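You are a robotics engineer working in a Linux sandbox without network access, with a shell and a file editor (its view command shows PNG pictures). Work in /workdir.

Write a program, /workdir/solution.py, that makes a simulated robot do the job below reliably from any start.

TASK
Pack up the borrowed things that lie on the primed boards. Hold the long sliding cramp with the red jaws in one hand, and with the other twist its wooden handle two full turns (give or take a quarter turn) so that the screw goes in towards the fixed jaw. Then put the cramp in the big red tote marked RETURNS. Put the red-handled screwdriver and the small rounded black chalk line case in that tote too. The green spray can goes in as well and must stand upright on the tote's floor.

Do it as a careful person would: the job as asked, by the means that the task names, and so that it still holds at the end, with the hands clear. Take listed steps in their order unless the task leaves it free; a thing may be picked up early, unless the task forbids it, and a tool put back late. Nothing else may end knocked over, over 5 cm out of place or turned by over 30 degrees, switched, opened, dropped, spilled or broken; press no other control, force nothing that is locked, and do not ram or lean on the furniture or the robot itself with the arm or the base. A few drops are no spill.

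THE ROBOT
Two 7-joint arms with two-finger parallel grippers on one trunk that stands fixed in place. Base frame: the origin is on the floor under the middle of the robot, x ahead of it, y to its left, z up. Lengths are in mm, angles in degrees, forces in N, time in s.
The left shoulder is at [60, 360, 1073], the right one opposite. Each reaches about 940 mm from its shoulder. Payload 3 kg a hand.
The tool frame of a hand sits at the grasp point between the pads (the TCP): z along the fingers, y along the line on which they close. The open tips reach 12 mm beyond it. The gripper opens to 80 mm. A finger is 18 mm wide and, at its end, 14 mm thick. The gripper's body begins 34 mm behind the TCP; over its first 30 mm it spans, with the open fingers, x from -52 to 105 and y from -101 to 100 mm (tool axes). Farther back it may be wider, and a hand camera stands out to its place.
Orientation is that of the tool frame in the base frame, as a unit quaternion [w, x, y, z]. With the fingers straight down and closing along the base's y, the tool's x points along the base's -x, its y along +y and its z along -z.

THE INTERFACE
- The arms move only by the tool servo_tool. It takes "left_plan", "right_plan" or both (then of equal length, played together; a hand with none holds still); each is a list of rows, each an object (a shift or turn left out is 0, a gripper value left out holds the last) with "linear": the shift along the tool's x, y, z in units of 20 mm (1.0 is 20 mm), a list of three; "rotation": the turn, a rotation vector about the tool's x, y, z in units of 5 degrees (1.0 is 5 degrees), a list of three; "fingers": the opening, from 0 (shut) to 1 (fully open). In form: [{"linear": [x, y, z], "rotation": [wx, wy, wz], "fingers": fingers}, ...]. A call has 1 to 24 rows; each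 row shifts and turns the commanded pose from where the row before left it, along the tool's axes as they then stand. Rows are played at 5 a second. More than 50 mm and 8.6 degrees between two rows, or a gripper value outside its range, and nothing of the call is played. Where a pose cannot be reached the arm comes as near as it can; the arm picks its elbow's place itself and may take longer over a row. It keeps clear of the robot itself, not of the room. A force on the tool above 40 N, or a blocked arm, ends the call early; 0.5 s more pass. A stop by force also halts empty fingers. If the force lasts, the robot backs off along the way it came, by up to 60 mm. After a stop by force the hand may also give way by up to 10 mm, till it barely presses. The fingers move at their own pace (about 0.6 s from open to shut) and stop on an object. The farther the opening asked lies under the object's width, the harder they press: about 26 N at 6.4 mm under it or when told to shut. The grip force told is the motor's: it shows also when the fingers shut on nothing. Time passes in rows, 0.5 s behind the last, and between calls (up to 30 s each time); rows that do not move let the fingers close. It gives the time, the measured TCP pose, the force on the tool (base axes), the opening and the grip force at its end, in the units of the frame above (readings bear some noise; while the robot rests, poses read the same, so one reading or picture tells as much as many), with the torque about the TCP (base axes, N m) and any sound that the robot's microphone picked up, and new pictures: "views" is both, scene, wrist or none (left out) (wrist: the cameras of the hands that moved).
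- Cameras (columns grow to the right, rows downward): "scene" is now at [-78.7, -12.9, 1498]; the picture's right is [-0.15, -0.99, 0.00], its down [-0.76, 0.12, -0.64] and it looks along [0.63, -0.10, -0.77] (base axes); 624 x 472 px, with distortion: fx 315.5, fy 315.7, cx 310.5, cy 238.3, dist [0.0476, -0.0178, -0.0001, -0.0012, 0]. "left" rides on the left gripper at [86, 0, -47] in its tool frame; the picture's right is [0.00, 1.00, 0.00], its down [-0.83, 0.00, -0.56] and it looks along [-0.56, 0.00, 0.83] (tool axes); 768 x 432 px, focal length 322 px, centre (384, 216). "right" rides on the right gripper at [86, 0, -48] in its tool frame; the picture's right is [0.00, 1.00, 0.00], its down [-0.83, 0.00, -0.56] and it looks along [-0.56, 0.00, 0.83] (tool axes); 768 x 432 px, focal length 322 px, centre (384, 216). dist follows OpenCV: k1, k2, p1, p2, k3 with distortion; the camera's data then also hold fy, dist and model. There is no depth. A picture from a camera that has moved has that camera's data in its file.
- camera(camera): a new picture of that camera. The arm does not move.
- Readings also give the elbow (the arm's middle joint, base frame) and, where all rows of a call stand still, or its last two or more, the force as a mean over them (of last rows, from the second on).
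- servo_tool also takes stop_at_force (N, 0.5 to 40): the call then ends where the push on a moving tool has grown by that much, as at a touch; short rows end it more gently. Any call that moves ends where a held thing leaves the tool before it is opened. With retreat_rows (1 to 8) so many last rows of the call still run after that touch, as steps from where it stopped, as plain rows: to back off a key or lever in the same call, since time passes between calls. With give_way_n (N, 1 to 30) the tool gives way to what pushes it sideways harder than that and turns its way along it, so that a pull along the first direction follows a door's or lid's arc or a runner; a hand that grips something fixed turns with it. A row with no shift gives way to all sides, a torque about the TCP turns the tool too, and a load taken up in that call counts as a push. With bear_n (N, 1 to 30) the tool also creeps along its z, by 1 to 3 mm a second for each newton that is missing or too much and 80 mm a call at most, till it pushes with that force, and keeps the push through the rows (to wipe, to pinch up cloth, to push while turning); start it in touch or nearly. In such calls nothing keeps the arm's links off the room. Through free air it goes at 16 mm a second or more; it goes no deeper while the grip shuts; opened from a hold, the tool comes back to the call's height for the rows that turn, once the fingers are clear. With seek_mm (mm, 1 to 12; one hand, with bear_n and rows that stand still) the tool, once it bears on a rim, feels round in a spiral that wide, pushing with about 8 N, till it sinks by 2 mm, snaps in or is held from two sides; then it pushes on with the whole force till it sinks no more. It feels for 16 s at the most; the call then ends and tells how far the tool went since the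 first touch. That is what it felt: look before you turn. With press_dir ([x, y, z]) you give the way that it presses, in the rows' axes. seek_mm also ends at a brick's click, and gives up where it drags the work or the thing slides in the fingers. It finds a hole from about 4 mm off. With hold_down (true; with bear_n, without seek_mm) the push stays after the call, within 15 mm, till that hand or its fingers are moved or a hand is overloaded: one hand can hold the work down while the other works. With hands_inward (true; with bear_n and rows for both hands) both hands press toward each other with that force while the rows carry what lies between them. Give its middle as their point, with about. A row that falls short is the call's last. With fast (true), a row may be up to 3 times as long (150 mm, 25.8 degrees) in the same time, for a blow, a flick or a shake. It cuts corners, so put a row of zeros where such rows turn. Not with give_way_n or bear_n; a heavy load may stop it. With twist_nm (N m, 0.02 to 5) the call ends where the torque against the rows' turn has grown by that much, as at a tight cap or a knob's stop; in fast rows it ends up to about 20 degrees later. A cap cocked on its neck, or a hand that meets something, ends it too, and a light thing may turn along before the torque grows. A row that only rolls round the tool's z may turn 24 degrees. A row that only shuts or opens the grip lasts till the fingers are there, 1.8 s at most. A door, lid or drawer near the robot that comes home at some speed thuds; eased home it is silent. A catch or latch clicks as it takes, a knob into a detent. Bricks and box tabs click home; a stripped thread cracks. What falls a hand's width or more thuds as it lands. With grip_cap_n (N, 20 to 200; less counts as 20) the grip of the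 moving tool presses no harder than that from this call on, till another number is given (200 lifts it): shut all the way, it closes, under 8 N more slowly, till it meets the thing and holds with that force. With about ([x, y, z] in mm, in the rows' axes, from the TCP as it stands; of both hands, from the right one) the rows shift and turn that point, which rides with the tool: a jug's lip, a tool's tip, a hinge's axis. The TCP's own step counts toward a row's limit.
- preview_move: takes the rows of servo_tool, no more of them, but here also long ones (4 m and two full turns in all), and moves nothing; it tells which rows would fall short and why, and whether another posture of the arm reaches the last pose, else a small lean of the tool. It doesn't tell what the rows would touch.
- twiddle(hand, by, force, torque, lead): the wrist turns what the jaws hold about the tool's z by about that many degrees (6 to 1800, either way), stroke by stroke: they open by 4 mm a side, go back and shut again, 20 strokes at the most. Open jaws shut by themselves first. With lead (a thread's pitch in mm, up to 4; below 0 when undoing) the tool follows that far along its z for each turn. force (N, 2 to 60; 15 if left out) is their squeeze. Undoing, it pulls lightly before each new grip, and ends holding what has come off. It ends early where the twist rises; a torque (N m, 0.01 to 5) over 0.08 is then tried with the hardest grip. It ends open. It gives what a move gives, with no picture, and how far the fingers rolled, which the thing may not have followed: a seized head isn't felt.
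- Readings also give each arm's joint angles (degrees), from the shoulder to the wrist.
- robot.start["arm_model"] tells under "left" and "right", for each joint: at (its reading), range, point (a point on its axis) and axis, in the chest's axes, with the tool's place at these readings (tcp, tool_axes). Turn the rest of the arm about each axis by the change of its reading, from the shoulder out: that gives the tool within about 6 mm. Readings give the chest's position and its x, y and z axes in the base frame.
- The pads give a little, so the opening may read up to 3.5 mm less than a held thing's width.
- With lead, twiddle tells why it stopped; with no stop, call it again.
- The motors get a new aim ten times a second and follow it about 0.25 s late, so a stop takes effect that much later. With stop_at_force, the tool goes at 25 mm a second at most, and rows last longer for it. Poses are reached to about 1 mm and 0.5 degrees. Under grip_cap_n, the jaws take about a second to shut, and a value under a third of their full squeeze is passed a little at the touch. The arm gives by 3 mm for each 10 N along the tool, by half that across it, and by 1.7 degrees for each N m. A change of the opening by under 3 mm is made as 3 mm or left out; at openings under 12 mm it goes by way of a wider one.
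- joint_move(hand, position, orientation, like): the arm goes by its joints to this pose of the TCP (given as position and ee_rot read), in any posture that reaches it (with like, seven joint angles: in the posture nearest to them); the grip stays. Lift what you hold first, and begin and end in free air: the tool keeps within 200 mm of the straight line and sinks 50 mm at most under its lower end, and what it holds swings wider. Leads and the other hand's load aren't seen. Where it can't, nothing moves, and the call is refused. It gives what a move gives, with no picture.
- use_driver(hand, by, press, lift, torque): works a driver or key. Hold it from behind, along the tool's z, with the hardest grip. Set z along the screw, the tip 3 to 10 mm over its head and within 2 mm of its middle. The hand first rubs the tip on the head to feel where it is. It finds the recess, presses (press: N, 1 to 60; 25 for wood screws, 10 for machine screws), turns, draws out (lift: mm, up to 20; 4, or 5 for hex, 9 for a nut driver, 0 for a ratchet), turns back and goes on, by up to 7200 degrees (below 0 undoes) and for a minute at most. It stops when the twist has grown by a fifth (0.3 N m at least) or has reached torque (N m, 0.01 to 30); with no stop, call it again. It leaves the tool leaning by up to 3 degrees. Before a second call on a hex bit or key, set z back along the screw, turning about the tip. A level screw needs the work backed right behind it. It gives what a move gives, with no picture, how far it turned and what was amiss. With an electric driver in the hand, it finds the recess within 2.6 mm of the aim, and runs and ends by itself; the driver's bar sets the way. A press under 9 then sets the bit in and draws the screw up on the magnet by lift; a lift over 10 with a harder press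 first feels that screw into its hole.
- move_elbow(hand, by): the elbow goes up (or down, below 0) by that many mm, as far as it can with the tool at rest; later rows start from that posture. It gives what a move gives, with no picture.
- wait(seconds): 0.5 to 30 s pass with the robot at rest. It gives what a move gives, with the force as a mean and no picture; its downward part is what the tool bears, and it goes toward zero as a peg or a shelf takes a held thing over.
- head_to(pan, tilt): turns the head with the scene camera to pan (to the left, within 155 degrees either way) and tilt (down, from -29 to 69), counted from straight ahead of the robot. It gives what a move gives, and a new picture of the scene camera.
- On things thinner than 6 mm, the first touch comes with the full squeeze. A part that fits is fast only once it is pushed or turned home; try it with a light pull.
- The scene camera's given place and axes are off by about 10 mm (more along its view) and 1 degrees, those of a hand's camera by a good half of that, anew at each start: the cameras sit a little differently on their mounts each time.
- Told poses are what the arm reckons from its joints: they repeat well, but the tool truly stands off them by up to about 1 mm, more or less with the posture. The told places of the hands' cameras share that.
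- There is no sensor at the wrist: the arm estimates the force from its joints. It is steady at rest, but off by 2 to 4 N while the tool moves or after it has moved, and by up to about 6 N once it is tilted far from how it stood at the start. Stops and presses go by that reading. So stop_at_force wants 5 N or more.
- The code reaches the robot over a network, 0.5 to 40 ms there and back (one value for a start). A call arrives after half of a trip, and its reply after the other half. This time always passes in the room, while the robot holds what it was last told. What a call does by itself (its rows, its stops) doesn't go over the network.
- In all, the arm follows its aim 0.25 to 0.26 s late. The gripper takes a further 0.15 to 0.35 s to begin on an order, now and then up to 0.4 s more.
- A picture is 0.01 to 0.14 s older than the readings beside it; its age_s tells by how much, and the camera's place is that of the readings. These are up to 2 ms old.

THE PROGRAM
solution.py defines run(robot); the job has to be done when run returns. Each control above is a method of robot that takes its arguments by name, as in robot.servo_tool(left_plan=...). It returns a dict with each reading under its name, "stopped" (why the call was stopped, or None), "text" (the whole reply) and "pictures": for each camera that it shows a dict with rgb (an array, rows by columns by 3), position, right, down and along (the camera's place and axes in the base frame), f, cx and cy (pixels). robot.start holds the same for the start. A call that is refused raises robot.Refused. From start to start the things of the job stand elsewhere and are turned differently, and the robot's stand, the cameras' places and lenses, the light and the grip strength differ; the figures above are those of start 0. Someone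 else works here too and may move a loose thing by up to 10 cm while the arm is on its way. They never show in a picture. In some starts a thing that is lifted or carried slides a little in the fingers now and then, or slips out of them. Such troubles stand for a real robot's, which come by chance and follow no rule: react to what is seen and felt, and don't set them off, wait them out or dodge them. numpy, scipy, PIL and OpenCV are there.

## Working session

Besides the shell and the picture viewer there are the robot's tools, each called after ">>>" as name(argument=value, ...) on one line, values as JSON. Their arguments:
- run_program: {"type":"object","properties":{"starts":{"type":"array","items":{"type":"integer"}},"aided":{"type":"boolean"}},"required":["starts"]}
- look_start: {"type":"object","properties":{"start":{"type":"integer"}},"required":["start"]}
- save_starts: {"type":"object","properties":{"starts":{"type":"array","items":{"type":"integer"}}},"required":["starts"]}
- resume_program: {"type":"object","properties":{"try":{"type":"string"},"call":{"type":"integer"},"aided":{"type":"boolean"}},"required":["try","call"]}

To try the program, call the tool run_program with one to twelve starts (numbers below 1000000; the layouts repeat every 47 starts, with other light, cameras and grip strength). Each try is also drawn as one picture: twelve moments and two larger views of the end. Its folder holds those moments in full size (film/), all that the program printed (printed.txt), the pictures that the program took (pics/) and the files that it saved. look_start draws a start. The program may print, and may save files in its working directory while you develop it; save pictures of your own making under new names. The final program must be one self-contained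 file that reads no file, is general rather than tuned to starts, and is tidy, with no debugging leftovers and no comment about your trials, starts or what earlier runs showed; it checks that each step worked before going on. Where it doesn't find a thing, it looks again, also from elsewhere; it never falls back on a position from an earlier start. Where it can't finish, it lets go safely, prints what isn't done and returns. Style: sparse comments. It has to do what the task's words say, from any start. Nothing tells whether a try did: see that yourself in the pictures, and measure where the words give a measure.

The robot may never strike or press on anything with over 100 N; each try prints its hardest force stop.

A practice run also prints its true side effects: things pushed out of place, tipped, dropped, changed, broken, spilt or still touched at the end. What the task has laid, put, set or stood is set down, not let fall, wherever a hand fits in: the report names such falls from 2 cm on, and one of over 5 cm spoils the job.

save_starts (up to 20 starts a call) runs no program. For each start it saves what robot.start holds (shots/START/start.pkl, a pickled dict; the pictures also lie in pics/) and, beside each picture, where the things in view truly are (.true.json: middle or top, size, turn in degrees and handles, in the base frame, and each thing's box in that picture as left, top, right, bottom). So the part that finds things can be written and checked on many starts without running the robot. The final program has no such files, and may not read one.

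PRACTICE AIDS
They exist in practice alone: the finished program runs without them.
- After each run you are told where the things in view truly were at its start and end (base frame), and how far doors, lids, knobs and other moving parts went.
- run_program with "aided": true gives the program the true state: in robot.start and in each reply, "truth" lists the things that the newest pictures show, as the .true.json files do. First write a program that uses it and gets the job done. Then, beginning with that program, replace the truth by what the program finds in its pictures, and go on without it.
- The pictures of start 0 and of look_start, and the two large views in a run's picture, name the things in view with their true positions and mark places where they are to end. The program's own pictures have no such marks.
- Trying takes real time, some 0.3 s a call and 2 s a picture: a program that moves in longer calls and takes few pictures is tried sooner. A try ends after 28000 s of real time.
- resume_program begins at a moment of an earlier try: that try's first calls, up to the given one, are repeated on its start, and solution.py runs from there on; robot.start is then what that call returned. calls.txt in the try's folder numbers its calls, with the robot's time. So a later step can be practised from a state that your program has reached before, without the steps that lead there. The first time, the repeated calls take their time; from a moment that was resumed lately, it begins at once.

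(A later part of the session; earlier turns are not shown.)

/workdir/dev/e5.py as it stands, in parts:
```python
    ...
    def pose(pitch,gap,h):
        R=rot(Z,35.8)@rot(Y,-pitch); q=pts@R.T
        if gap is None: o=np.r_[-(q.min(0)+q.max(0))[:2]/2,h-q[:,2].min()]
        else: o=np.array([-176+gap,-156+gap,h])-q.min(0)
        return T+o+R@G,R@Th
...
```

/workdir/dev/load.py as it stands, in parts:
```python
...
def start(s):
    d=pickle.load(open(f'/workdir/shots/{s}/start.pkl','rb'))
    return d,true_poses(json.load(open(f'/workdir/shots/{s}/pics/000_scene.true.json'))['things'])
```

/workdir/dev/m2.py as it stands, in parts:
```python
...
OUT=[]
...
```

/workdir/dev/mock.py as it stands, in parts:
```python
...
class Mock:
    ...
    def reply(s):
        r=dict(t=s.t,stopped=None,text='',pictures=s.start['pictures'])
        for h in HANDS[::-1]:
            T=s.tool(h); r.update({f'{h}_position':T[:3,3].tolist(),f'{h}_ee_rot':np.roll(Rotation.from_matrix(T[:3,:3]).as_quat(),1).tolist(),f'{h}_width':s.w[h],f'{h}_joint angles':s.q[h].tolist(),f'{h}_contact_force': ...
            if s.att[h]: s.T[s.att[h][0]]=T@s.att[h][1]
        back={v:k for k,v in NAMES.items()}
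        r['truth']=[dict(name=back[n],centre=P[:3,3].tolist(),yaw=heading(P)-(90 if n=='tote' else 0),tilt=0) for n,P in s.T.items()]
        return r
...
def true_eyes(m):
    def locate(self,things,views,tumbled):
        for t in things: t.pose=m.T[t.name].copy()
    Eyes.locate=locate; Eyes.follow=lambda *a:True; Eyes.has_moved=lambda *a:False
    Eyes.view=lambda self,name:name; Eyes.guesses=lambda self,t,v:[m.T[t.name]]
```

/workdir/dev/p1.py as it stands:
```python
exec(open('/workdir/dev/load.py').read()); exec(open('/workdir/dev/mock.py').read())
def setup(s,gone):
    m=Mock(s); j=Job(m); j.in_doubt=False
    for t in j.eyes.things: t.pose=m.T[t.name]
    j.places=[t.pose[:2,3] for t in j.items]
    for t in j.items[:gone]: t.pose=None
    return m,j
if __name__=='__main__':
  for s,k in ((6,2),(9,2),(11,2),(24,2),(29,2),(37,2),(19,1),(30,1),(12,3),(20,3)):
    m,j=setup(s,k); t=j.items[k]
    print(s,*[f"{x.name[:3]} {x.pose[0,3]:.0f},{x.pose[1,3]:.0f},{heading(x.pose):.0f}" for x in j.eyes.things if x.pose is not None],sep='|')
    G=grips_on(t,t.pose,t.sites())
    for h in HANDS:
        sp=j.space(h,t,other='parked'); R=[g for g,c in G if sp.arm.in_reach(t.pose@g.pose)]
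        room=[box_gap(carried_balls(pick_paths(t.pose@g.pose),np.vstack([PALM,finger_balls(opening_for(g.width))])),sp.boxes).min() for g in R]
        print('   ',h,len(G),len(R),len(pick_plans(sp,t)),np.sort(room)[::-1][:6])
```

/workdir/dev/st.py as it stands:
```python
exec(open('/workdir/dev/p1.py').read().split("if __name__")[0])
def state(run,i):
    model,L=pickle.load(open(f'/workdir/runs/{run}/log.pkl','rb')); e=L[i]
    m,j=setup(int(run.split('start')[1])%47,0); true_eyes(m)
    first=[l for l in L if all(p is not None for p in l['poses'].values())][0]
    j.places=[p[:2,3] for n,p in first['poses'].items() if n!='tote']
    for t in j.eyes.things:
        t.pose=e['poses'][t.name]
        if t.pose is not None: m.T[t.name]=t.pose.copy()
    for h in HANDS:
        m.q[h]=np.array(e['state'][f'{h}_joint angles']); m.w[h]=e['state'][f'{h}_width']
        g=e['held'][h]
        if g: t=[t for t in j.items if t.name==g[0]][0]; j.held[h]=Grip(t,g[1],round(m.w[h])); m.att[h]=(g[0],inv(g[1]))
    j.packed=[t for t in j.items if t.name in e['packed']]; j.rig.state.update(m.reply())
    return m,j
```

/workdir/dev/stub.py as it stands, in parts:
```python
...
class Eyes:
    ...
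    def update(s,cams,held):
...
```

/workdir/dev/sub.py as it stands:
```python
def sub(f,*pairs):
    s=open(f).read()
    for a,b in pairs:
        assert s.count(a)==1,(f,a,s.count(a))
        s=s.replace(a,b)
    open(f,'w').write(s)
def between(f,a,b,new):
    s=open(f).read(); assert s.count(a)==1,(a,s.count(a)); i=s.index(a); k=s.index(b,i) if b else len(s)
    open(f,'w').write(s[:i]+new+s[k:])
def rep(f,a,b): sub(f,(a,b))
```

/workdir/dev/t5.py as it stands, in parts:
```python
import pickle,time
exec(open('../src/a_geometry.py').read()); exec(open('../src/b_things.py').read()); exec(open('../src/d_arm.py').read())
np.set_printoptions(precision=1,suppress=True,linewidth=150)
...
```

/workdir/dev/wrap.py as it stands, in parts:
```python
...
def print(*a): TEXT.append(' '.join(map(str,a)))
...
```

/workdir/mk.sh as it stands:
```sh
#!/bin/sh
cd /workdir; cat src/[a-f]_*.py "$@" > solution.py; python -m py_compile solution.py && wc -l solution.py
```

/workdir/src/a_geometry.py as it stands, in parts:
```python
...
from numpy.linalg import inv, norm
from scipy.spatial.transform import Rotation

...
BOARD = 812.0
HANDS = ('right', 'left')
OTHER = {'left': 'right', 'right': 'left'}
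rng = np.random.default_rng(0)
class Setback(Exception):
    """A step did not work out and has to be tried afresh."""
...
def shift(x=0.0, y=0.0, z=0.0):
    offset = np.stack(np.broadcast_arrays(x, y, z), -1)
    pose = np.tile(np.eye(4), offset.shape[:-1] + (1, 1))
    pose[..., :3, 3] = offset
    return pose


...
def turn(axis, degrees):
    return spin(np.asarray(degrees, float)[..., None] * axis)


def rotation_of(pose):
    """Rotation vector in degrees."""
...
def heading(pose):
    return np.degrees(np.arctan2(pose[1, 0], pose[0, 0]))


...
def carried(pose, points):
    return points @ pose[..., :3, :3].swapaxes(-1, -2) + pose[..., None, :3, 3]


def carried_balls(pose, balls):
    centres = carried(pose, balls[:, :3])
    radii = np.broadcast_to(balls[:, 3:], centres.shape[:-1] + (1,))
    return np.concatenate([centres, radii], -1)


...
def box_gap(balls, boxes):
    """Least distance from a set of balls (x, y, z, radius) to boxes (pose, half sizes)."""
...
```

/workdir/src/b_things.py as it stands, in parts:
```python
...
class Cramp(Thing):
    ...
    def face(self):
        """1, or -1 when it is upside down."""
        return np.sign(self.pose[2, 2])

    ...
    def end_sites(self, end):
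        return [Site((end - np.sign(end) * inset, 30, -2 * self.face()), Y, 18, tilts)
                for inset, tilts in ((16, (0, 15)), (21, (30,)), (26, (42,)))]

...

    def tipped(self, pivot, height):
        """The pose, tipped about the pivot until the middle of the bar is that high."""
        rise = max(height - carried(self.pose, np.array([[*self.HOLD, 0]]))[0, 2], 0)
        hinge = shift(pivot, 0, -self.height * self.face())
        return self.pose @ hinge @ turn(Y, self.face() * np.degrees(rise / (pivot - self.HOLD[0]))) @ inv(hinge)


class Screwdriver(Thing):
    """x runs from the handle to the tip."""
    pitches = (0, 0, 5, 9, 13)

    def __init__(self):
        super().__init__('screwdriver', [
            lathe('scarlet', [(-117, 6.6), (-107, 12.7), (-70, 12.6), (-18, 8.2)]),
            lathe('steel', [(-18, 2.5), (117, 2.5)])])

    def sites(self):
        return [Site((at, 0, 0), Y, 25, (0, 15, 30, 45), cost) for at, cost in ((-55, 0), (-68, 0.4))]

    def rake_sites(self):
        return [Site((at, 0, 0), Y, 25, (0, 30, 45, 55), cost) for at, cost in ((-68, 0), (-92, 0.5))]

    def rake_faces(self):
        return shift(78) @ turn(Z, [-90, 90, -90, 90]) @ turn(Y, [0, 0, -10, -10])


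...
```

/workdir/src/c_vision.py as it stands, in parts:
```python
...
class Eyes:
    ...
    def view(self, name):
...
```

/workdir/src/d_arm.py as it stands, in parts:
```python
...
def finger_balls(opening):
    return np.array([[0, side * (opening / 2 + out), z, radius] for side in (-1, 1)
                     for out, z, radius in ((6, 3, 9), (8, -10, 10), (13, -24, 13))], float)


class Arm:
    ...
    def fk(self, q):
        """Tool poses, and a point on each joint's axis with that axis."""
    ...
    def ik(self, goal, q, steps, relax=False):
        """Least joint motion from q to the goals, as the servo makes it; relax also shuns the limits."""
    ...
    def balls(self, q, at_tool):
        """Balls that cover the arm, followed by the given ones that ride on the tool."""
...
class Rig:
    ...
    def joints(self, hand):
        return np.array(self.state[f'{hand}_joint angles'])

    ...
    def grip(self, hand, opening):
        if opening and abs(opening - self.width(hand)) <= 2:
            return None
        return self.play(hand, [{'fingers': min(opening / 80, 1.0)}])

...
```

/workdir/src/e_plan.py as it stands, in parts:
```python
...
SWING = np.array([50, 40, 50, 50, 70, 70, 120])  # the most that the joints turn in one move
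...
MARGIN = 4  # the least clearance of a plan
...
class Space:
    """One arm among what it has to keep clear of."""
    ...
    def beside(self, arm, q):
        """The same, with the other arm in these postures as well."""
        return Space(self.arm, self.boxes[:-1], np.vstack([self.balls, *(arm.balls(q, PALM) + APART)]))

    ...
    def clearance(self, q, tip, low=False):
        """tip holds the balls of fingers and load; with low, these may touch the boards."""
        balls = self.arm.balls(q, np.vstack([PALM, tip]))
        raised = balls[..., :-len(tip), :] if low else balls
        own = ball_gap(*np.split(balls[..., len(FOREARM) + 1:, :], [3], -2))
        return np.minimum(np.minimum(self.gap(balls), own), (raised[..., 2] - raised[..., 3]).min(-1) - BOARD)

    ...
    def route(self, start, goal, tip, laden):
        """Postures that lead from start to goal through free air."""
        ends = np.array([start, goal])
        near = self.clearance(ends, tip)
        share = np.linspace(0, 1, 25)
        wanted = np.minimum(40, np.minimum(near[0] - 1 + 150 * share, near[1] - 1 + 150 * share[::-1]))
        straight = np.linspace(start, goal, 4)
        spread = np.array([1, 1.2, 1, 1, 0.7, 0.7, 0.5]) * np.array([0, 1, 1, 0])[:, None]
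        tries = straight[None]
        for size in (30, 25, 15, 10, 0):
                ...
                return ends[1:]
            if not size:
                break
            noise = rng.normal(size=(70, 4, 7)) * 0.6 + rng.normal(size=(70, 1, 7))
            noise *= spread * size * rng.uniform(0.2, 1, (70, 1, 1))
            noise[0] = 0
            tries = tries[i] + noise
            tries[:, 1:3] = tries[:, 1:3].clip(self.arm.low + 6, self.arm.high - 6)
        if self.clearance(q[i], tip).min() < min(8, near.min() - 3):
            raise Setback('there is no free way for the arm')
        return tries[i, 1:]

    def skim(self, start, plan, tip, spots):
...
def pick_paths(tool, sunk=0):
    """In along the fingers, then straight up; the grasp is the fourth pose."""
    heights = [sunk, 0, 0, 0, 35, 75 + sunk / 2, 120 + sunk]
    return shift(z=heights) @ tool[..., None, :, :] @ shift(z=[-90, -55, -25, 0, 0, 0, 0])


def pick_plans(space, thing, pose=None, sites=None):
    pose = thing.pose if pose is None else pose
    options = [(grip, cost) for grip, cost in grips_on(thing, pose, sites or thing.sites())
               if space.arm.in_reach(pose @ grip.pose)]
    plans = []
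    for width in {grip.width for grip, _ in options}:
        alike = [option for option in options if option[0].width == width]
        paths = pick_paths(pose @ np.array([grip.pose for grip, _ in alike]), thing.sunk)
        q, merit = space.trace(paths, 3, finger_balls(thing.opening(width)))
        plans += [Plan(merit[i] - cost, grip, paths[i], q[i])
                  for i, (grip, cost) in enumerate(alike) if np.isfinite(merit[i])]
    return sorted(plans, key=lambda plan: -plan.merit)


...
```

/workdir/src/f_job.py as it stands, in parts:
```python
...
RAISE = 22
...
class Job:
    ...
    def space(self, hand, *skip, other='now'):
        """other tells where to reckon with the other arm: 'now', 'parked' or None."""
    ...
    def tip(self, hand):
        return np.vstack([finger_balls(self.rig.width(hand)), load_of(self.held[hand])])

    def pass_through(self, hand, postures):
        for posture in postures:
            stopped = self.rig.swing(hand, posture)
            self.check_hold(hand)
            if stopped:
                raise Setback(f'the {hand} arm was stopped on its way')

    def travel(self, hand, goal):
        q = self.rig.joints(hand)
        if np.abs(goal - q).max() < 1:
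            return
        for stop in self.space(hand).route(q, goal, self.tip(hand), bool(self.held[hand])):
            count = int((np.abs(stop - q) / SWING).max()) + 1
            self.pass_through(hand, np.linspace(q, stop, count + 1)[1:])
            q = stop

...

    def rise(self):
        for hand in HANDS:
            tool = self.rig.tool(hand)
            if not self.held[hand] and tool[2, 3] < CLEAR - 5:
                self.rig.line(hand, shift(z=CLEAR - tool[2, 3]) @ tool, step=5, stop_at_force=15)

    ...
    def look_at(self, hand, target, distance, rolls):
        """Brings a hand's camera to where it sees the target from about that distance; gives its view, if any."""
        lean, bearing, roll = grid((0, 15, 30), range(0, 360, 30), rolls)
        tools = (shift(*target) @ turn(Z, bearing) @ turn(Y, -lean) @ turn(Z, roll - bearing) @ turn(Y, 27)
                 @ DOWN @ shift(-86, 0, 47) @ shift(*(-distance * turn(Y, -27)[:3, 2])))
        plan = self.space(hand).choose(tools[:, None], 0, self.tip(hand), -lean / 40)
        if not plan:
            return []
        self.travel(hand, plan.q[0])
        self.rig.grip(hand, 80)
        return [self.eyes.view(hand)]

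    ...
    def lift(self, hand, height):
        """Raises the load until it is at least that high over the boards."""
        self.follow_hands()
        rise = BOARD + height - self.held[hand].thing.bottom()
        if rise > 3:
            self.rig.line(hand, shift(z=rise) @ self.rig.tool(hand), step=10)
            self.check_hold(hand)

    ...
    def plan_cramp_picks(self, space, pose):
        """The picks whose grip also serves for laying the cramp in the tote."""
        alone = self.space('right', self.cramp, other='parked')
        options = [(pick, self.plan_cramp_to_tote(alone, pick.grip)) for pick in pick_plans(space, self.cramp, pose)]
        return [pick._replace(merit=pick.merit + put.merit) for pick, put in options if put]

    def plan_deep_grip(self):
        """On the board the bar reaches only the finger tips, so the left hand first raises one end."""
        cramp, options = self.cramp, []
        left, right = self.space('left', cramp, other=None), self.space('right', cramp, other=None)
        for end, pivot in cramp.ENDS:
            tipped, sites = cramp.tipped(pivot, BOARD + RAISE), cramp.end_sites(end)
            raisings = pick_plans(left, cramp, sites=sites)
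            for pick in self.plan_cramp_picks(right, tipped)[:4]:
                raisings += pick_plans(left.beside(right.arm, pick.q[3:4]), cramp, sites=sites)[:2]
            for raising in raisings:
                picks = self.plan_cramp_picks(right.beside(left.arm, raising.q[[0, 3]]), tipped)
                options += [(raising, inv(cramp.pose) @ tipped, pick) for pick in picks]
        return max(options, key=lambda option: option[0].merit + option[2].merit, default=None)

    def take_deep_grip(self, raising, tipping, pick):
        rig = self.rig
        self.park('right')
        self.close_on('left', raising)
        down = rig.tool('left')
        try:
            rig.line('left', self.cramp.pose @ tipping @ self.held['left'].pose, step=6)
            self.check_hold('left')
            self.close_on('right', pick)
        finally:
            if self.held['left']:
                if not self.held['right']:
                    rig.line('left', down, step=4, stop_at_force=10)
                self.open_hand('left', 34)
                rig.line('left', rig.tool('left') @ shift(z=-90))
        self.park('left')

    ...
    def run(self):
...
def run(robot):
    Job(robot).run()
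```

```bash
cd /workdir; cat dev/mock.py dev/load.py; head -40 runs/028_start127/log.txt; ls runs/028_start127 runs/028_start127/film
```

```text
"""Kinematic stand-in: mock.py START [extra files]; runs solution-like source with true poses."""
class Mock:
    class Refused(Exception): pass
    def __init__(s,n):
        s.start,s.T=start(n); s.st=dict(s.start); s.arms={h:Arm(s.start,h) for h in HANDS}; s.q={h:np.array(s.start[f'{h}_joint angles']) for h in HANDS}
        s.w={h:80.1 for h in HANDS}; s.att={h:None for h in HANDS}; s.t=0; s.worst=0; s.trace=[]
        s.things={t.name:t for t in (Tote(),Cramp(),Screwdriver(),ChalkLine(),Can())}
        s.start.update(s.reply())
    def tool(s,h): return s.arms[h].fk(s.q[h])[0][0]
    def reply(s):
        r=dict(t=s.t,stopped=None,text='',pictures=s.start['pictures'])
        for h in HANDS[::-1]:
            T=s.tool(h); r.update({f'{h}_position':T[:3,3].tolist(),f'{h}_ee_rot':np.roll(Rotation.from_matrix(T[:3,:3]).as_quat(),1).tolist(),f'{h}_width':s.w[h],f'{h}_joint angles':s.q[h].tolist(),f'{h}_contact_force':[0,0,0],f'{h}_ft_torque':[0,0,0],f'{h}_grip_force':0})
            if s.att[h]: s.T[s.att[h][0]]=T@s.att[h][1]
        back={v:k for k,v in NAMES.items()}
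        r['truth']=[dict(name=back[n],centre=P[:3,3].tolist(),yaw=heading(P)-(90 if n=='tote' else 0),tilt=0) for n,P in s.T.items()]
        return r
    def camera(s,camera): return s.reply()
    def wait(s,seconds): return s.reply()
    def head_to(s,**k): return s.reply()
    def preview_move(s,**k): return s.reply()
    def joint_move(s,hand,position,orientation,like): s.q[hand]=np.array(like); s.t+=2; return s.reply()
    def servo_tool(s,left_plan=None,right_plan=None,**k):
        for h,rows in (('left',left_plan),('right',right_plan)):
            if not rows: continue
            assert len(rows)<=24; T=s.tool(h); s.t+=.5+.2*len(rows)
            for r in rows:
                l,w=np.multiply(r.get('linear',[0,0,0]),20),np.multiply(r.get('rotation',[0,0,0]),5); assert norm(l)<=50 and norm(w)<=8.6
                T=T@shift(*l)@spin(w); q,m=s.arms[h].ik(T[None],s.q[h][None],6); s.q[h]=q[0]
                if m[0]>3:
                    s.worst=max(s.worst,m[0]); import traceback; w=[f.name for f in traceback.extract_stack()][-6:-2]
                    if w!=getattr(s,'w0',0): s.w0=w; print('MISS',*w,h,s.q[h].round(),T[:3,3].round())
                if s.att[h] and s.att[h][0] in('screwdriver','cramp'):
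                    tl=s.things[s.att[h][0]]; tl.pose=T@s.att[h][1]
                    for F in tl.pose@tl.rake_faces():
                        for n in ('chalk line','spray can'):
                            b=carried(inv(F)@s.T[n],s.things[n].points); c=(inv(F)@s.T[n])[:3,3]; pen=2-b[:,0].min()
                            if 0<pen<15 and c[0]>0 and abs(c[1])<30 and F[2,3]<845 and abs(F[2,0])<.03 and s.T[n][0,3]>700 and s.T[n][1,3]>s.T['tote'][1,3]+170: s.T[n]=shift(*(F[:3,0]*pen*(1,1,0)))@s.T[n]
                if 'fingers' in r:
                    assert 0<=r['fingers']<=1
                    s.w[h]=80*r['fingers']
                    if r['fingers']: s.att[h]=None
                    else:
                        for n,P in s.T.items():
                            t=s.things[n]; t.pose=P
                            if n!='tote' and box_gap(np.r_[T[:3,3],5][None],t.boxes())<0:
                                s.w[h]={'cramp':18,'screwdriver':24,'chalk line':40 if abs(T[:3,1]@P[:3,1])>.7 else 69,'spray can':55}[n]
                                if not(h=='left' and s.att['right']): s.att[h]=(n,inv(T)@P)
        return s.reply()
def true_eyes(m):
    def locate(self,things,views,tumbled):
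        for t in things: t.pose=m.T[t.name].copy()
    Eyes.locate=locate; Eyes.follow=lambda *a:True; Eyes.has_moved=lambda *a:False
    Eyes.view=lambda self,name:name; Eyes.guesses=lambda self,t,v:[m.T[t.name]]
import pickle,time,json,glob,sys
for f in sorted(glob.glob('/workdir/src/[a-f]_*.py')): exec(compile(open(f).read(),f,'exec'))
np.set_printoptions(precision=1,suppress=True,linewidth=170)
NAMES={'sliding cramp':'cramp','screwdriver':'screwdriver','black chalk line':'chalk line','primer spray can':'spray can','returns tote':'tote'}
def true_poses(T):
    out={}
    for t in T:
        n=NAMES.get(t['name'])
        if n: out[n]=shift(*t['centre'])@turn(Z,t['yaw']+(90 if n=='tote' else 0))
    return out
def start(s):
    d=pickle.load(open(f'/workdir/shots/{s}/start.pkl','rb'))
    return d,true_poses(json.load(open(f'/workdir/shots/{s}/pics/000_scene.true.json'))['things'])
27 survey [1 -0 1] [0 -1 -1] [1 -0 -1] [1 -0 -0] [1 -0 0]
27 pick left cramp 1.1 [0.7 0.1 -0.7]
   #9 cramp s0.3 m0.84 d[-0 1 0 0 0 -0] e[0 -0 -1]
   #10 cramp s0.3 m0.71 d[-1 -1 -0 -0 -0 -0] e[-1 -1 -1]
   touch [263 50 830]
54 pick right cramp 3.7 [-0.2 -0.0 -1.0]
   #12 cramp s0.3 m0.67 d[-1 -0 -0 -0 -0 0] e[-1 -1 -3]t3
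   #13 cramp s0.3 m0.55 d[-1 -0 -0 0 -0 0] e[-1 -1 -3]t3
Setback: there is no free way for the arm.
Setback: there is no free way for the arm.
Setback: there is no free way for the arm.
Setback: there is no free way for the arm.
Setback: there is no free way for the arm.
Setback: there is no free way for the arm.
Setback: there is no free way for the arm.
Setback: there is no free way for the arm.
Setback: there is no free way for the arm.
Setback: there is no free way for the arm.
Setback: there is no free way for the arm.
Setback: there is no free way for the arm.
Setback: there is no free way for the arm.
Setback: there is no free way for the arm.
Setback: there is no free way for the arm.
Setback: there is no free way for the arm.
Setback: there is no free way for the arm.
Setback: there is no free way for the arm.
Setback: there is no free way for the arm.
Setback: there is no free way for the arm.
Setback: there is no free way for the arm.
Setback: there is no free way for the arm.
Setback: there is no free way for the arm.
Setback: there is no free way for the arm.
Setback: there is no free way for the arm.
Setback: there is no free way for the arm.
Setback: there is no free way for the arm.
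Setback: there is no free way for the arm.
Setback: there is no free way for the arm.
Setback: there is no free way for the arm.
Setback: there is no free way for the arm.
Setback: there is no free way for the arm.
runs/028_start127:
calls.txt
film
film.png
log.pkl
log.txt
pics
printed.txt
solution.py

runs/028_start127/film:
00_0s.png
01_19s.png
02_40s.png
03_61s.png
04_87s.png
05_111s.png
06_130s.png
07_164s.png
08_207s.png
09_260s.png
10_305s.png
11_379s.png
```

View /workdir/runs/028_start127/film/04_87s.png

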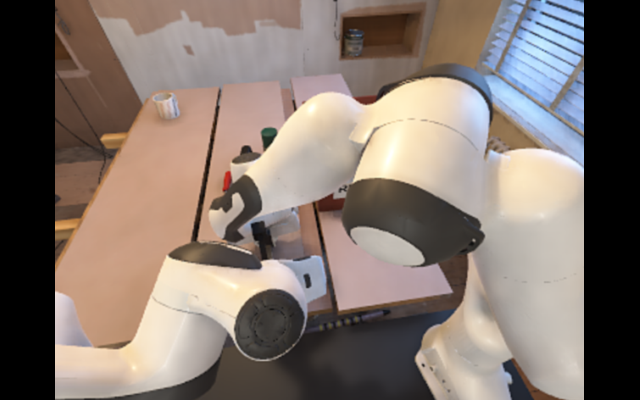

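```bash
cd /workdir; export OMP_NUM_THREADS=1 OPENBLAS_NUM_THREADS=1; cat > /tmp/w1.py <<'E'
exec(open('/workdir/dev/st.py').read())
m,j=state('028_start127',13)
print(m.q, j.held, [ (t.name,t.pose[:3,3].round(),round(heading(t.pose))) for t in j.eyes.things])
for h in HANDS: print(h,'parked tool',j.rig.arms[h].fk(j.rig.arms[h].parked)[0][0])
m,j=state('028_start127',14)
print(m.q, j.held['right'].pose)
def tryroute(h,goal=None):
    ok=0;t0=time.time()
    goal=j.rig.arms[h].parked if goal is None else goal
    for k in range(4):
        try: j.space(h).route(j.rig.joints(h),goal,j.tip(h),bool(j.held[h])); ok+=1
        except Setback: pass
    return ok,round(time.time()-t0,1),j.space(h).clearance(np.array([j.rig.joints(h),goal]),j.tip(h))
print('left',tryroute('left'),'right',tryroute('right'))
j.lift('right',120)
print('lifted: left',tryroute('left'),'right',tryroute('right'))
j.lift('right',240)
print('lifted: left',tryroute('left'),'right',tryroute('right'))
E
python /tmp/w1.py
```

```text
{'right': array([  84.2,   24.1,  -35.9,  119.9,   26.7,   51.1, -156.4]), 'left': array([ 65.9,   0.5,  -0.6, 158.8, -80.2,  37.5, -33.8])} {'right': None, 'left': Grip(thing=<__main__.Cramp object at 0x7f8efa9420d0>, pose=array([[   0.7,    0. ,    0.7, -172.9],
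       [  -0. ,   -1. ,    0. ,   30.4],
       [   0.7,   -0. ,   -0.7,    9.1],
       [   0. ,    0. ,    0. ,    1. ]]), width=18)} [('tote', array([ 681., -260.,  913.]), 0), ('cramp', array([437.,  43., 831.]), 8), ('screwdriver', array([623., 198., 824.]), 177), ('chalk line', array([827., 134., 834.]), -6), ('spray can', array([720.,  27., 902.]), 25)]
right parked tool [[  -1.     0.     0.3  425.8]
 [  -0.     1.    -0.1 -530.7]
 [  -0.3   -0.1   -0.9 1362.8]
 [   0.     0.     0.     1. ]]
left parked tool [[  -1.    -0.     0.3  426. ]
 [   0.     1.     0.1  530.5]
 [  -0.3    0.1   -0.9 1362.8]
 [   0.     0.     0.     1. ]]
{'right': array([  82.2,   29.6,  -31.9,  121.2,   32.9,   45.2, -161. ]), 'left': array([ 75.1, -27. ,   4.9, 162.6, -47.8,  53.5, -60.2])} [[  1.   -0.   -0.1 -36.1]
 [ -0.   -1.    0.   31.1]
 [ -0.1  -0.   -1.   -3.9]
 [  0.    0.    0.    1. ]]
left (0, 4.0, array([-12.,  72.])) right (4, 11.6, array([-12.,  72.]))
lifted: left (0, 2.9, array([ 8.3, 72. ])) right (4, 10.8, array([ 2.1, 72. ]))
lifted: left (4, 3.4, array([-27.7,  72. ])) right (4, 0.0, array([-35.9,  72. ]))
```

```bash
cd /workdir; export OMP_NUM_THREADS=1 OPENBLAS_NUM_THREADS=1; cat > /tmp/ed1.py <<'E'
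exec(open('/workdir/dev/sub.py').read())
B,E,F='src/b_things.py','src/e_plan.py','src/f_job.py'
between(B,"    def tipped(self, pivot, height):","class Screwdriver",'''    def tipped(self, pivot, height, swivel):
        """The pose, swivelled about the pivot and tipped until the middle of the bar is that high."""
        rise = max(height - carried(self.pose, np.array([[*self.HOLD, 0]]))[0, 2], 0)
        hinge = shift(pivot, 0, -self.height * self.face())
        pitch = self.face() * np.degrees(rise / (pivot - self.HOLD[0]))
        return self.pose @ hinge @ turn(Z, swivel) @ turn(Y, pitch) @ inv(hinge)


''')
rep(E,'''"""Postures that lead from start to goal through free air."""''','''"""Postures that lead from start to goal through free air, or None."""''')
rep(E,'''        if self.clearance(q[i], tip).min() < min(8, near.min() - 3):
            raise Setback('there is no free way for the arm')
        return tries[i, 1:]
''','''        return tries[i, 1:] if self.clearance(q[i], tip).min() > min(8, near.min() - 3) else None
''')
between(F,"    def travel(self, hand, goal):","    def rise(self):",'''    def travel(self, hand, goal, insist=False):
        """With insist, the other arm has to give way if there is no getting past it."""
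        q, other = self.rig.joints(hand), OTHER[hand]
        if np.abs(goal - q).max() < 1:
            return
        stops = self.space(hand).route(q, goal, self.tip(hand), bool(self.held[hand]))
        if stops is None and insist:
            if self.held[other]:
                self.lift(other, 120)
            self.travel(other, self.rig.arms[other].parked)
            stops = self.space(hand).route(q, goal, self.tip(hand), bool(self.held[hand]))
        if stops is None:
            raise Setback(f'there is no free way for the {hand} arm')
        for stop in stops:
            count = int((np.abs(stop - q) / SWING).max()) + 1
            self.pass_through(hand, np.linspace(q, stop, count + 1)[1:])
            q = stop

    def park(self, hand):
        parked = self.rig.arms[hand].parked
        if not self.held[hand] and np.abs(self.rig.joints(hand) - parked).max() > 12:
            self.travel(hand, parked, insist=True)

''')
rep(F,'''        self.travel(hand, plan.q[0])
        self.rig.grip(hand, 80)
        return [self.eyes.view(hand)]''','''        self.travel(hand, plan.q[0], insist=True)
        self.rig.grip(hand, 80)
        return [self.eyes.view(hand)]''')
between(F,"    def plan_deep_grip(self):","    def take_deep_grip(",'''    def deep_grips(self, end, pivot, swivel):
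        """Ways for the left hand to raise that end, each with its posture on leaving and a pick for the right."""
        cramp, options = self.cramp, []
        left, right = self.space('left', cramp, other=None), self.space('right', cramp, other=None)
        tipped, sites = cramp.tipped(pivot, BOARD + RAISE, swivel), cramp.end_sites(end)
        if swivel and box_gap(carried_balls(tipped, cramp.balls[np.abs(cramp.balls[:, 0] - pivot) > 60]), left.boxes) < MARGIN:
            return []
        raisings = pick_plans(left, cramp, sites=sites)
        for pick in self.plan_cramp_picks(right, tipped)[:4]:
            raisings += pick_plans(left.beside(right.arm, pick.q[3:4]), cramp, sites=sites)[:2]
        for raising in raisings:
            q, miss = left.arm.ik(tipped @ raising.grip.pose @ shift(z=[0, -90]), raising.q[[3, 0]], 8)
            if miss.max() < 1.5 and left.clearance(q, finger_balls(34), low=True).min() > 0:
                picks = self.plan_cramp_picks(right.beside(left.arm, q), tipped)
                options += [(raising, inv(cramp.pose) @ tipped, pick, q[1]) for pick in picks]
        return options

    def plan_deep_grip(self):
        """On the board the bar reaches only the finger tips, so the left hand first raises one end."""
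        left = self.space('left', other=None)
        for swivels in ((0,), (-14, 14)):
            options = [option for end in self.cramp.ENDS for by in swivels for option in self.deep_grips(*end, by)]
            options.sort(key=lambda option: -option[0].merit - option[2].merit)
            for raising, tipping, pick, leaving in options[:4]:
                hemmed = left.beside(self.rig.arms['right'], pick.q[3:4])
                if hemmed.route(leaving, left.arm.parked, finger_balls(34), False) is not None:
                    return raising, tipping, pick
        return None

''')
E
python /tmp/ed1.py; cat > /tmp/w2.py <<'E'
exec(open('/workdir/dev/st.py').read())
import sys
def show(tag,j):
    t0=time.time(); r=j.plan_deep_grip()
    print(tag,[(t.name[:3],*t.pose[:2,3].round(),round(heading(t.pose))) for t in (j.tote,j.cramp)],r and (round(r[0].merit,1),round(r[2].merit,1),r[0].grip.pose[:3,3].round(),rotation_of(r[1]).round()),round(time.time()-t0,1),flush=True)
m,j=state('028_start130',30); j.in_doubt=False; show('130',j)
for s in (33,0,11,17):
    m,j=setup(s,0); show(s,j)
E
python /tmp/w2.py
```

```text
130 [('tot', np.float64(680.0), np.float64(-110.0), 0), ('cra', np.float64(432.0), np.float64(30.0), 88)] (np.float64(1.5), np.float64(3.4), array([188.,  30.,   3.]), array([ 1., -5., 14.])) 3.2
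33 [('tot', np.float64(680.0), np.float64(-260.0), 0), ('cra', np.float64(438.0), np.float64(44.0), 8)] (np.float64(1.1), np.float64(3.7), array([-170.,   30.,    6.]), array([-0.,  3.,  0.])) 4.2
0 [('tot', np.float64(680.0), np.float64(-210.0), 0), ('cra', np.float64(400.0), np.float64(233.0), 172)] None 7.4
11 [('tot', np.float64(680.0), np.float64(-310.0), 0), ('cra', np.float64(365.0), np.float64(67.0), 120)] None 5.3
17 [('tot', np.float64(730.0), np.float64(-160.0), 0), ('cra', np.float64(418.0), np.float64(211.0), -54)] None 4.5
```

```bash
cd /workdir; export OMP_NUM_THREADS=1 OPENBLAS_NUM_THREADS=1; cat > /tmp/ed2.py <<'E'
exec(open('/workdir/dev/sub.py').read())
B,E,F='src/b_things.py','src/e_plan.py','src/f_job.py'
between(F,"        tipped, sites = cramp.tipped(pivot, BOARD + RAISE, swivel)","        raisings = pick_plans(left, cramp, sites=sites)",'''        sweep = np.array([cramp.tipped(pivot, BOARD + RAISE, share * swivel) for share in (0, 0.5, 1)])
        room = box_gap(carried_balls(sweep, cramp.balls), left.boxes)
        if room.min() < min(room[0] - 3, MARGIN):
            return []
        tipped, sites = sweep[-1], cramp.end_sites(end)
''')
E
python /tmp/ed2.py; cat > /tmp/w3.py <<'E'
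src=open('/workdir/dev/m2.py').read().split('for arg in sys.argv')[0]
exec(open('/workdir/dev/st.py').read()); exec(src.split('\n',1)[1])
import sys
m,j=state(sys.argv[1],int(sys.argv[2])); j.turned=float(sys.argv[3]); j.in_doubt=True; t0=time.time(); j.run(); print(*OUT,time.time()-t0,m.worst)
E
(python /tmp/w3.py 028_start127 14 0; python dev/m2.py 33) > /tmp/o1 2>&1 & (python /tmp/w3.py 028_start130 30 720; python dev/m2.py 36) > /tmp/o2 2>&1; wait; cat /tmp/o1 /tmp/o2
```

```text
R:scr15 (noskim [ -1 -31 -52  37  48   9 -96]) L:cha15 (noskim [ 12 -42  -1  49  11   8  93]) R:cha30 (7:3+226) R:spr0 (7:101+267) 58.29576015472412 0
33 L:cra42 R:cra10 R:scr15 (11:153+439) L:cha15 (noskim [  5 -44   7  54   6   5  87]) R:cha15 (7:1+317) R:spr0 (8:115+260) [ 627. -184.]  44s Setback: there is no free way for the right arm. 
Setback: there is no way to move the cramp.
L:cra0 R:cra10 L:scr15 (9:124+210) R:cha15 (8:121+428) L:spr50 (10:336+404) 43.30476355552673 0
36 L:cra42 R:cra10 L:scr15 (8:20+326) R:cha15 (6:65+464) L:spr50 (9:159+511) [ 706. -204.]  28s 
```

```bash
cd /workdir; export OMP_NUM_THREADS=1 OPENBLAS_NUM_THREADS=1; cat > /tmp/w4.py <<'E'
exec(open('/workdir/dev/st.py').read())
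m,j=state('028_start130',30); j.in_doubt=False
for k in range(4):
    for end in j.cramp.ENDS:
        for by in (-14,14):
            o=j.deep_grips(*end,by); print(end,by,len(o),end=' | ')
    r=j.plan_deep_grip(); print(bool(r),flush=True)
E
cat > /tmp/w5.py <<'E'
import sys,traceback; sys.argv=['x']
exec(open('/workdir/dev/m2.py').read())
_r=Space.route
def r(self,start,goal,tip,laden):
    x=_r(self,start,goal,tip,laden)
    if x is None: print('noroute',[f.name for f in traceback.extract_stack()][-5:-1],start.round(),goal.round(),self.clearance(np.array([start,goal]),tip),m.q)
    return x
Space.route=r
m=Mock(33); true_eyes(m); j=Job(m); j.run(); print(*OUT)
E
python /tmp/w4.py > /tmp/o1 2>&1 & python /tmp/w5.py > /tmp/o2 2>&1; wait; cat /tmp/o1 /tmp/o2
```

```text
(-189.5, 160) -14 0 | (-189.5, 160) 14 0 | (204, -210) -14 0 | (204, -210) 14 4 | True
(-189.5, 160) -14 0 | (-189.5, 160) 14 0 | (204, -210) -14 0 | (204, -210) 14 2 | True
(-189.5, 160) -14 0 | (-189.5, 160) 14 0 | (204, -210) -14 0 | (204, -210) 14 2 | True
(-189.5, 160) -14 0 | (-189.5, 160) 14 0 | (204, -210) -14 0 | (204, -210) 14 4 | False
noroute ['take_cramp', 'take_deep_grip', 'park', 'travel'] [ 74. -15.   4. 163. -59.  46. -47.] [-25. -35.   0. 115.   0.  80. -25.] [14. 72.] {'right': array([  -4.3,   42.7,   55.1,  119.9,  -38.5,   48.6, -113.2]), 'left': array([ 73.6, -14.6,   3.7, 162.9, -58.8,  45.6, -46.9])}
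noroute ['take_deep_grip', 'park', 'travel', 'travel'] [ -16.   32.   70.  119.  -27.   60. -119.] [-25. -35.   0. 115.   0.  80. -25.] [14.8 72. ] {'right': array([ -15.5,   32.1,   70.2,  119.3,  -26.8,   59.5, -118.6]), 'left': array([ 73.6, -14.6,   3.7, 162.9, -58.8,  45.6, -46.9])}
Setback: there is no free way for the right arm.
L:cra42 R:cra10 R:scr15 (11:153+439) L:cha15 (noskim [  5 -44   7  54   6   5  87]) R:cha15 (7:1+317) R:spr0 (8:115+260)
```

```bash
cd /workdir; export OMP_NUM_THREADS=1 OPENBLAS_NUM_THREADS=1; cat > /tmp/ed3.py <<'E'
exec(open('/workdir/dev/sub.py').read())
B,E,F='src/b_things.py','src/e_plan.py','src/f_job.py'
rep(E,'''        return tries[i, 1:] if self.clearance(q[i], tip).min() > min(8, near.min() - 3) else None
''','''        least = min(8, near.min() - 3)
        return tries[i, 1:] if self.clearance(q[i], tip).min() > least else self.explore(ends, tip, least)

    def explore(self, ends, tip, least):
        """For tight places: grows a tree of free moves from each end until the two meet."""
        def free(starts, goals):
            moves = np.stack(np.broadcast_arrays(starts, goals), 1)
            share = np.linspace(0, 1, 2 + int(np.abs(goals - starts).max() / 4))
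            return self.clearance(between(share[1:], moves), tip).min(1) > least

        low, high = np.maximum(ends.min(0) - 50, self.arm.low + 6), np.minimum(ends.max(0) + 50, self.arm.high - 6)
        trees = [[end[None]] for end in ends]
        for side in (0, 1) * 25:
            mine, theirs = (np.array([way[-1] for way in tree]) for tree in (trees[side], trees[1 - side]))
            aims = rng.uniform(low, high, (60, 7))
            nearest = cdist(aims, mine).argmin(1)
            steps = aims - mine[nearest]
            reached = mine[nearest] + 20 * steps / norm(steps, axis=1, keepdims=True).clip(20)
            grown = free(mine[nearest], reached)
            trees[side] += [np.vstack([trees[side][i], q]) for i, q in zip(nearest[grown], reached[grown])]
            apart = cdist(reached[grown], theirs)
            for i in np.argsort(apart.min(1))[:3]:
                if free(reached[grown][[i]], theirs[apart[i].argmin()]):
                    way = np.vstack([trees[side][len(mine) + i], trees[1 - side][apart[i].argmin()][::-1]])
                    way, stops = way[::-1] if side else way, [0]
                    while stops[-1] < len(way) - 1:
                        stops.append(stops[-1] + 1 + np.flatnonzero(free(way[stops[-1]], way[stops[-1] + 1:])).max(initial=0))
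                    return way[stops[1:]]
        return None
''')
rep('src/a_geometry.py',"from scipy.spatial.transform","from scipy.spatial.distance import cdist\nfrom scipy.spatial.transform")
E
python /tmp/ed3.py; cat > /tmp/w6.py <<'E'
exec(open('/workdir/dev/st.py').read())
def tr(h,n=6):
    out=[]
    goal=j.rig.arms[h].parked; sp=j.space(h); ends=np.array([j.rig.joints(h),goal]); near=sp.clearance(ends,j.tip(h))
    for k in range(n):
        t0=time.time(); r=sp.explore(ends,j.tip(h),min(8,near.min()-3))
        out.append((None if r is None else (len(r),int(np.abs(np.diff(np.vstack([ends[:1],r]),axis=0)).max(1).sum())),round(time.time()-t0,1)))
    print(h,near,out,flush=True)
m,j=state('028_start127',14); tr('left'); tr('right')
m.q['left']=np.array([71.,-11,6,163,-62,43,-43]); j.rig.state.update(m.reply()); tr('left')
m.q.update({'right': np.array([  -4.3,   42.7,   55.1,  119.9,  -38.5,   48.6, -113.2]), 'left': np.array([ 73.6, -14.6,   3.7, 162.9, -58.8,  45.6, -46.9])}); j.rig.state.update(m.reply()); tr('left')
j.lift('right',120); tr('left'); tr('right')
E
python /tmp/w6.py
```

```text
left [-12.  72.] [((5, 211), 1.1), (None, 2.2), (None, 2.2), (None, 2.0), ((4, 197), 1.1), ((4, 215), 2.1)]
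right [-12.  72.] [((2, 136), 0.2), ((3, 136), 0.4), ((3, 139), 0.4), ((3, 136), 0.4), ((2, 136), 0.1), ((2, 136), 0.1)]
left [20.2 72. ] [(None, 1.5), (None, 1.7), (None, 1.7), (None, 1.5), (None, 1.5), (None, 1.5)]
left [14.4 72. ] [((4, 153), 0.2), ((4, 149), 0.2), ((3, 139), 0.3), ((4, 155), 0.3), ((4, 132), 0.3), ((4, 132), 0.1)]
left [23.4 72. ] [((5, 188), 0.6), ((4, 177), 1.4), ((4, 186), 0.6), ((4, 180), 0.5), ((4, 184), 0.6), ((5, 182), 0.7)]
right [13.8 72. ] [((2, 93), 0.3), ((2, 104), 0.1), ((2, 97), 0.1), ((2, 112), 0.1), ((2, 93), 0.1), ((2, 101), 0.1)]
```

```bash
cd /workdir; export OMP_NUM_THREADS=1 OPENBLAS_NUM_THREADS=1; (python /tmp/w3.py 028_start127 14 0; python dev/m2.py 33 0 11) > /tmp/o1 2>&1 & (python /tmp/w3.py 028_start130 30 720; python dev/m2.py 17 33 5:c432,30,88) > /tmp/o2 2>&1; wait; cat /tmp/o1 /tmp/o2; ./mk.sh dev/wrap.py
```

```text
R:scr15 (noskim [ -1 -31 -52  37  48   9 -96]) L:cha15 (noskim [ 12 -42  -1  49  11   8  93]) R:cha30 (7:3+226) R:spr0 (7:101+267) 39.784022092819214 0
33 L:cra42 R:cra10 R:scr15 (10:164+449) L:cha15 (noskim [-36 -15  46  57 -26   4  32]) R:cha15 (8:0+291) R:spr0 (7:91+231) [ 629. -182.]  29s 
0 R:cra0 (7:50+0) L:cra0 R:cra0 R:scr0 (9:83+433) L:cha15 (noskim [-49 -48  49  75 -32  -1 107]) R:cha0 (10:0+331) L:spr35 (8:144+288) [ 670. -185.]  53s 
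11 L:cra20 (3:56+0) L:cra0 R:cra0 R:scr15 (8:83+444) L:spr0 (4:314+0) L:cha30 (8:269+0) R:cha15 (7:0+300) R:spr0 (7:121+326) [ 631. -235.]  64s 
Setback: there is no way to move the cramp.
L:cra0 R:cra10 L:scr15 (9:124+210) R:cha15 (8:121+428) L:spr50 (10:336+404) 28.743773221969604 0
17 R:cra0 (8:106+0) L:cra0 R:cra10 L:scr30 (3:158+0) R:scr0 (6:2+505) L:cha15 (noskim [  49   -1  -74  -28   77   57 -121]) L:spr50 (8:79+240) [709. -72.]  37s 
33 L:cra42 R:cra10 R:scr15 (10:151+423) L:cha15 (noskim [  6 -43   6  54   1  -3  64]) R:cha15 (6:1+301) R:spr35 (7:0+225) [ 631. -180.]  36s 
5:c432,30,88 L:cra0 R:cra10 R:scr15 (10:160+332) L:cha40 (7:436+0) R:cha15 (6:123+249) L:spr35 (9:271+270) [ 667. -177.]  32s 
1852 solution.py
```

```bash
cd /workdir; export OMP_NUM_THREADS=1 OPENBLAS_NUM_THREADS=1; cat > /tmp/w4.py <<'E'
exec(open('/workdir/dev/st.py').read())
m,j=state('028_start130',30); j.in_doubt=False; self=j
for k in range(3):
  for swivel in (14,24):
    end,pivot=204,-210
    cramp=j.cramp
    left, right = self.space('left', cramp, other=None), self.space('right', cramp, other=None)
    tipped, sites = cramp.tipped(pivot,BOARD+RAISE,swivel), cramp.end_sites(end)
    raisings = pick_plans(left, cramp, sites=sites); P=self.plan_cramp_picks(right, tipped)
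    print(swivel,'raisings',len(raisings),'picks',len(P),end=': ')
    for pick in P[:4]:
        raisings += pick_plans(left.beside(right.arm, pick.q[3:4]), cramp, sites=sites)[:2]
    for raising in raisings:
        q, miss = left.arm.ik(tipped @ raising.grip.pose @ shift(z=[0, -90]), raising.q[[3, 0]], 8)
        print((round(miss.max()),round(left.clearance(q, finger_balls(34), low=True).min()),len(self.plan_cramp_picks(right.beside(left.arm, q), tipped))),end=' ')
    print()
E
python /tmp/w4.py
```

```text
14 raisings 6 picks 2: (0, 63, 0) (0, 72, 0) (133, 60, 2) (181, 60, 2) (0, 58, 0) (137, 46, 2) (0, 72, 0) (131, 60, 2) (0, 26, 2) (0, 72, 0) 
24 raisings 7 picks 2: (0, 61, 0) (0, 66, 0) (0, -4, 2) (296, 22, 2) (389, 6, 2) (0, 53, 0) (278, 42, 2) (0, 66, 0) (0, -5, 2) (0, 72, 0) (296, 22, 2) 
14 raisings 8 picks 2: (0, 63, 0) (0, 72, 0) (0, 25, 2) (0, -13, 2) (133, 60, 2) (161, 60, 2) (0, 58, 0) (149, 43, 2) (0, 72, 0) (149, 60, 2) (0, 72, 0) (0, 25, 2) 
24 raisings 6 picks 2: (0, 61, 0) (0, 66, 0) (303, 18, 2) (320, 15, 2) (0, 53, 0) (281, 40, 2) (0, 65, 0) (0, -3, 2) (0, 65, 0) (296, 22, 2) 
14 raisings 6 picks 2: (0, 63, 0) (0, 72, 0) (135, 60, 2) (196, 60, 2) (8, -15, 0) (146, 44, 2) (0, 72, 0) (145, 60, 2) (0, 25, 2) (0, 72, 0) 
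24 raisings 6 picks 2: (0, 61, 0) (0, 66, 0) (311, 15, 2) (371, 20, 2) (20, -55, 0) (275, 41, 2) (0, 72, 0) (0, -5, 2) (0, 63, 0) (294, 23, 2) 
```

```bash
cd /workdir; export OMP_NUM_THREADS=1 OPENBLAS_NUM_THREADS=1; cat > /tmp/ed4.py <<'E'
exec(open('/workdir/dev/sub.py').read())
B,E,F='src/b_things.py','src/e_plan.py','src/f_job.py'
rep(E,'''def pick_plans(space, thing, pose=None, sites=None):
''','''def pick_plans(space, thing, pose=None, sites=None, moved=None):
    """Best first. With moved, the thing is not lifted but brought to that pose, and the hand draws back."""
''')
rep(E,'''        paths = pick_paths(pose @ np.array([grip.pose for grip, _ in alike]), thing.sunk)
''','''        grips = np.array([grip.pose for grip, _ in alike])
        paths = pick_paths(pose @ grips, thing.sunk)
        if moved is not None:
            paths[:, 4:] = moved @ grips[:, None] @ shift(z=[0, -45, -90])
''')
between(F,"    def deep_grips(self","    def take_deep_grip(",'''    def deep_grips(self, end, pivot, swivel):
        """Ways for the left hand to raise that end, each with the cramp's move and a pick for the right."""
        cramp = self.cramp
        left, right = self.space('left', cramp, other=None), self.space('right', cramp, other=None)
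        sweep = np.array([cramp.tipped(pivot, BOARD + RAISE, share * swivel) for share in (0, 0.5, 1)])
        room = box_gap(carried_balls(sweep, cramp.balls), left.boxes)
        if room.min() < min(room[0] - 3, MARGIN):
            return []
        tipped, sites = sweep[-1], cramp.end_sites(end)
        raisings = pick_plans(left, cramp, sites=sites, moved=tipped)
        for pick in self.plan_cramp_picks(right, tipped)[:4]:
            raisings += pick_plans(left.beside(right.arm, pick.q[3:4]), cramp, sites=sites, moved=tipped)[:2]
        return [(raising, inv(cramp.pose) @ tipped, pick) for raising in raisings
                for pick in self.plan_cramp_picks(right.beside(left.arm, raising.q[[4, 6]]), tipped)]

    def plan_deep_grip(self):
        """On the board the bar reaches only the finger tips, so the left hand first raises one end."""
        left = self.space('left', other=None)
        for swivels in ((0,), (-14, 14)):
            options = [option for end in self.cramp.ENDS for by in swivels for option in self.deep_grips(*end, by)]
            options.sort(key=lambda option: -option[0].merit - option[2].merit)
            for raising, tipping, pick in options[:4]:
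                hemmed = left.beside(self.rig.arms['right'], pick.q[3:4])
                if hemmed.route(raising.q[-1], left.arm.parked, finger_balls(34), False) is not None:
                    return raising, tipping, pick
        return None

''')
E
python /tmp/ed4.py; cat > /tmp/w4.py <<'E'
exec(open('/workdir/dev/st.py').read())
m,j=state('028_start130',30); j.in_doubt=False; self=j
for k in range(3):
  for swivel in (14,24):
    end,pivot=204,-210
    cramp=j.cramp
    left, right = self.space('left', cramp, other=None), self.space('right', cramp, other=None)
    tipped, sites = cramp.tipped(pivot,BOARD+RAISE,swivel), cramp.end_sites(end)
    raisings = pick_plans(left, cramp, sites=sites,moved=tipped); P=self.plan_cramp_picks(right, tipped)
    print(swivel,'raisings',len(raisings),'picks',len(P),[p.grip.pose[:3,[0,2]].T.round(1).tolist() for p in P],end=': ')
    for pick in P[:4]:
        raisings += pick_plans(left.beside(right.arm, pick.q[3:4]), cramp, sites=sites,moved=tipped)[:2]
    for raising in raisings:
        print((raising.grip.pose[0,[0,2]].round(1).tolist(),len(self.plan_cramp_picks(right.beside(left.arm, raising.q[[4,6]]), tipped))),end=' ')
    print()
print([bool(j.plan_deep_grip()) for k in range(6)])
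E
python /tmp/w4.py
```

```text
14 raisings 3 picks 2 [[[-1.0, -0.0, 0.3], [-0.3, 0.0, -1.0]], [[-1.0, 0.0, 0.1], [-0.1, 0.0, -1.0]]]: ([0.9, 0.5], 0) ([1.0, 0.2], 0) ([-1.0, 0.2], 0) ([-1.0, -0.0], 2) ([1.0, 0.2], 0) ([1.0, -0.0], 2) 
24 raisings 3 picks 2 [[[-1.0, -0.0, 0.3], [-0.3, 0.0, -1.0]], [[-1.0, 0.0, 0.1], [-0.1, 0.0, -1.0]]]: ([0.9, 0.5], 0) ([1.0, 0.2], 0) ([-1.0, 0.2], 0) ([1.0, 0.2], 0) ([-1.0, 0.2], 0) 
14 raisings 4 picks 2 [[[-1.0, -0.0, 0.3], [-0.3, 0.0, -1.0]], [[-1.0, 0.0, 0.1], [-0.1, 0.0, -1.0]]]: ([0.9, 0.5], 0) ([1.0, 0.2], 0) ([-1.0, 0.2], 0) ([-1.0, -0.0], 2) ([-1.0, -0.0], 2) ([1.0, 0.2], 0) ([-1.0, 0.2], 0) 
24 raisings 3 picks 2 [[[-1.0, -0.0, 0.3], [-0.3, 0.0, -1.0]], [[-1.0, 0.0, 0.1], [-0.1, 0.0, -1.0]]]: ([0.9, 0.5], 0) ([1.0, 0.2], 0) ([-1.0, 0.2], 0) ([1.0, 0.2], 0) ([-1.0, 0.2], 0) 
14 raisings 5 picks 2 [[[-1.0, -0.0, 0.3], [-0.3, 0.0, -1.0]], [[-1.0, 0.0, 0.1], [-0.1, 0.0, -1.0]]]: ([0.9, 0.5], 0) ([1.0, 0.2], 0) ([-1.0, 0.2], 0) ([1.0, -0.0], 2) ([-1.0, -0.0], 2) ([1.0, 0.2], 0) ([1.0, -0.0], 2) 
24 raisings 3 picks 2 [[[-1.0, -0.0, 0.3], [-0.3, 0.0, -1.0]], [[-1.0, 0.0, 0.1], [-0.1, 0.0, -1.0]]]: ([0.9, 0.5], 0) ([1.0, 0.2], 0) ([-1.0, 0.2], 0) ([1.0, 0.2], 0) ([-1.0, 0.2], 0) 
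[True, True, True, True, True, True]
```

```bash
cd /workdir; cp -r src src_bak6; ./mk.sh dev/wrap.py
```

```text
1852 solution.py
```

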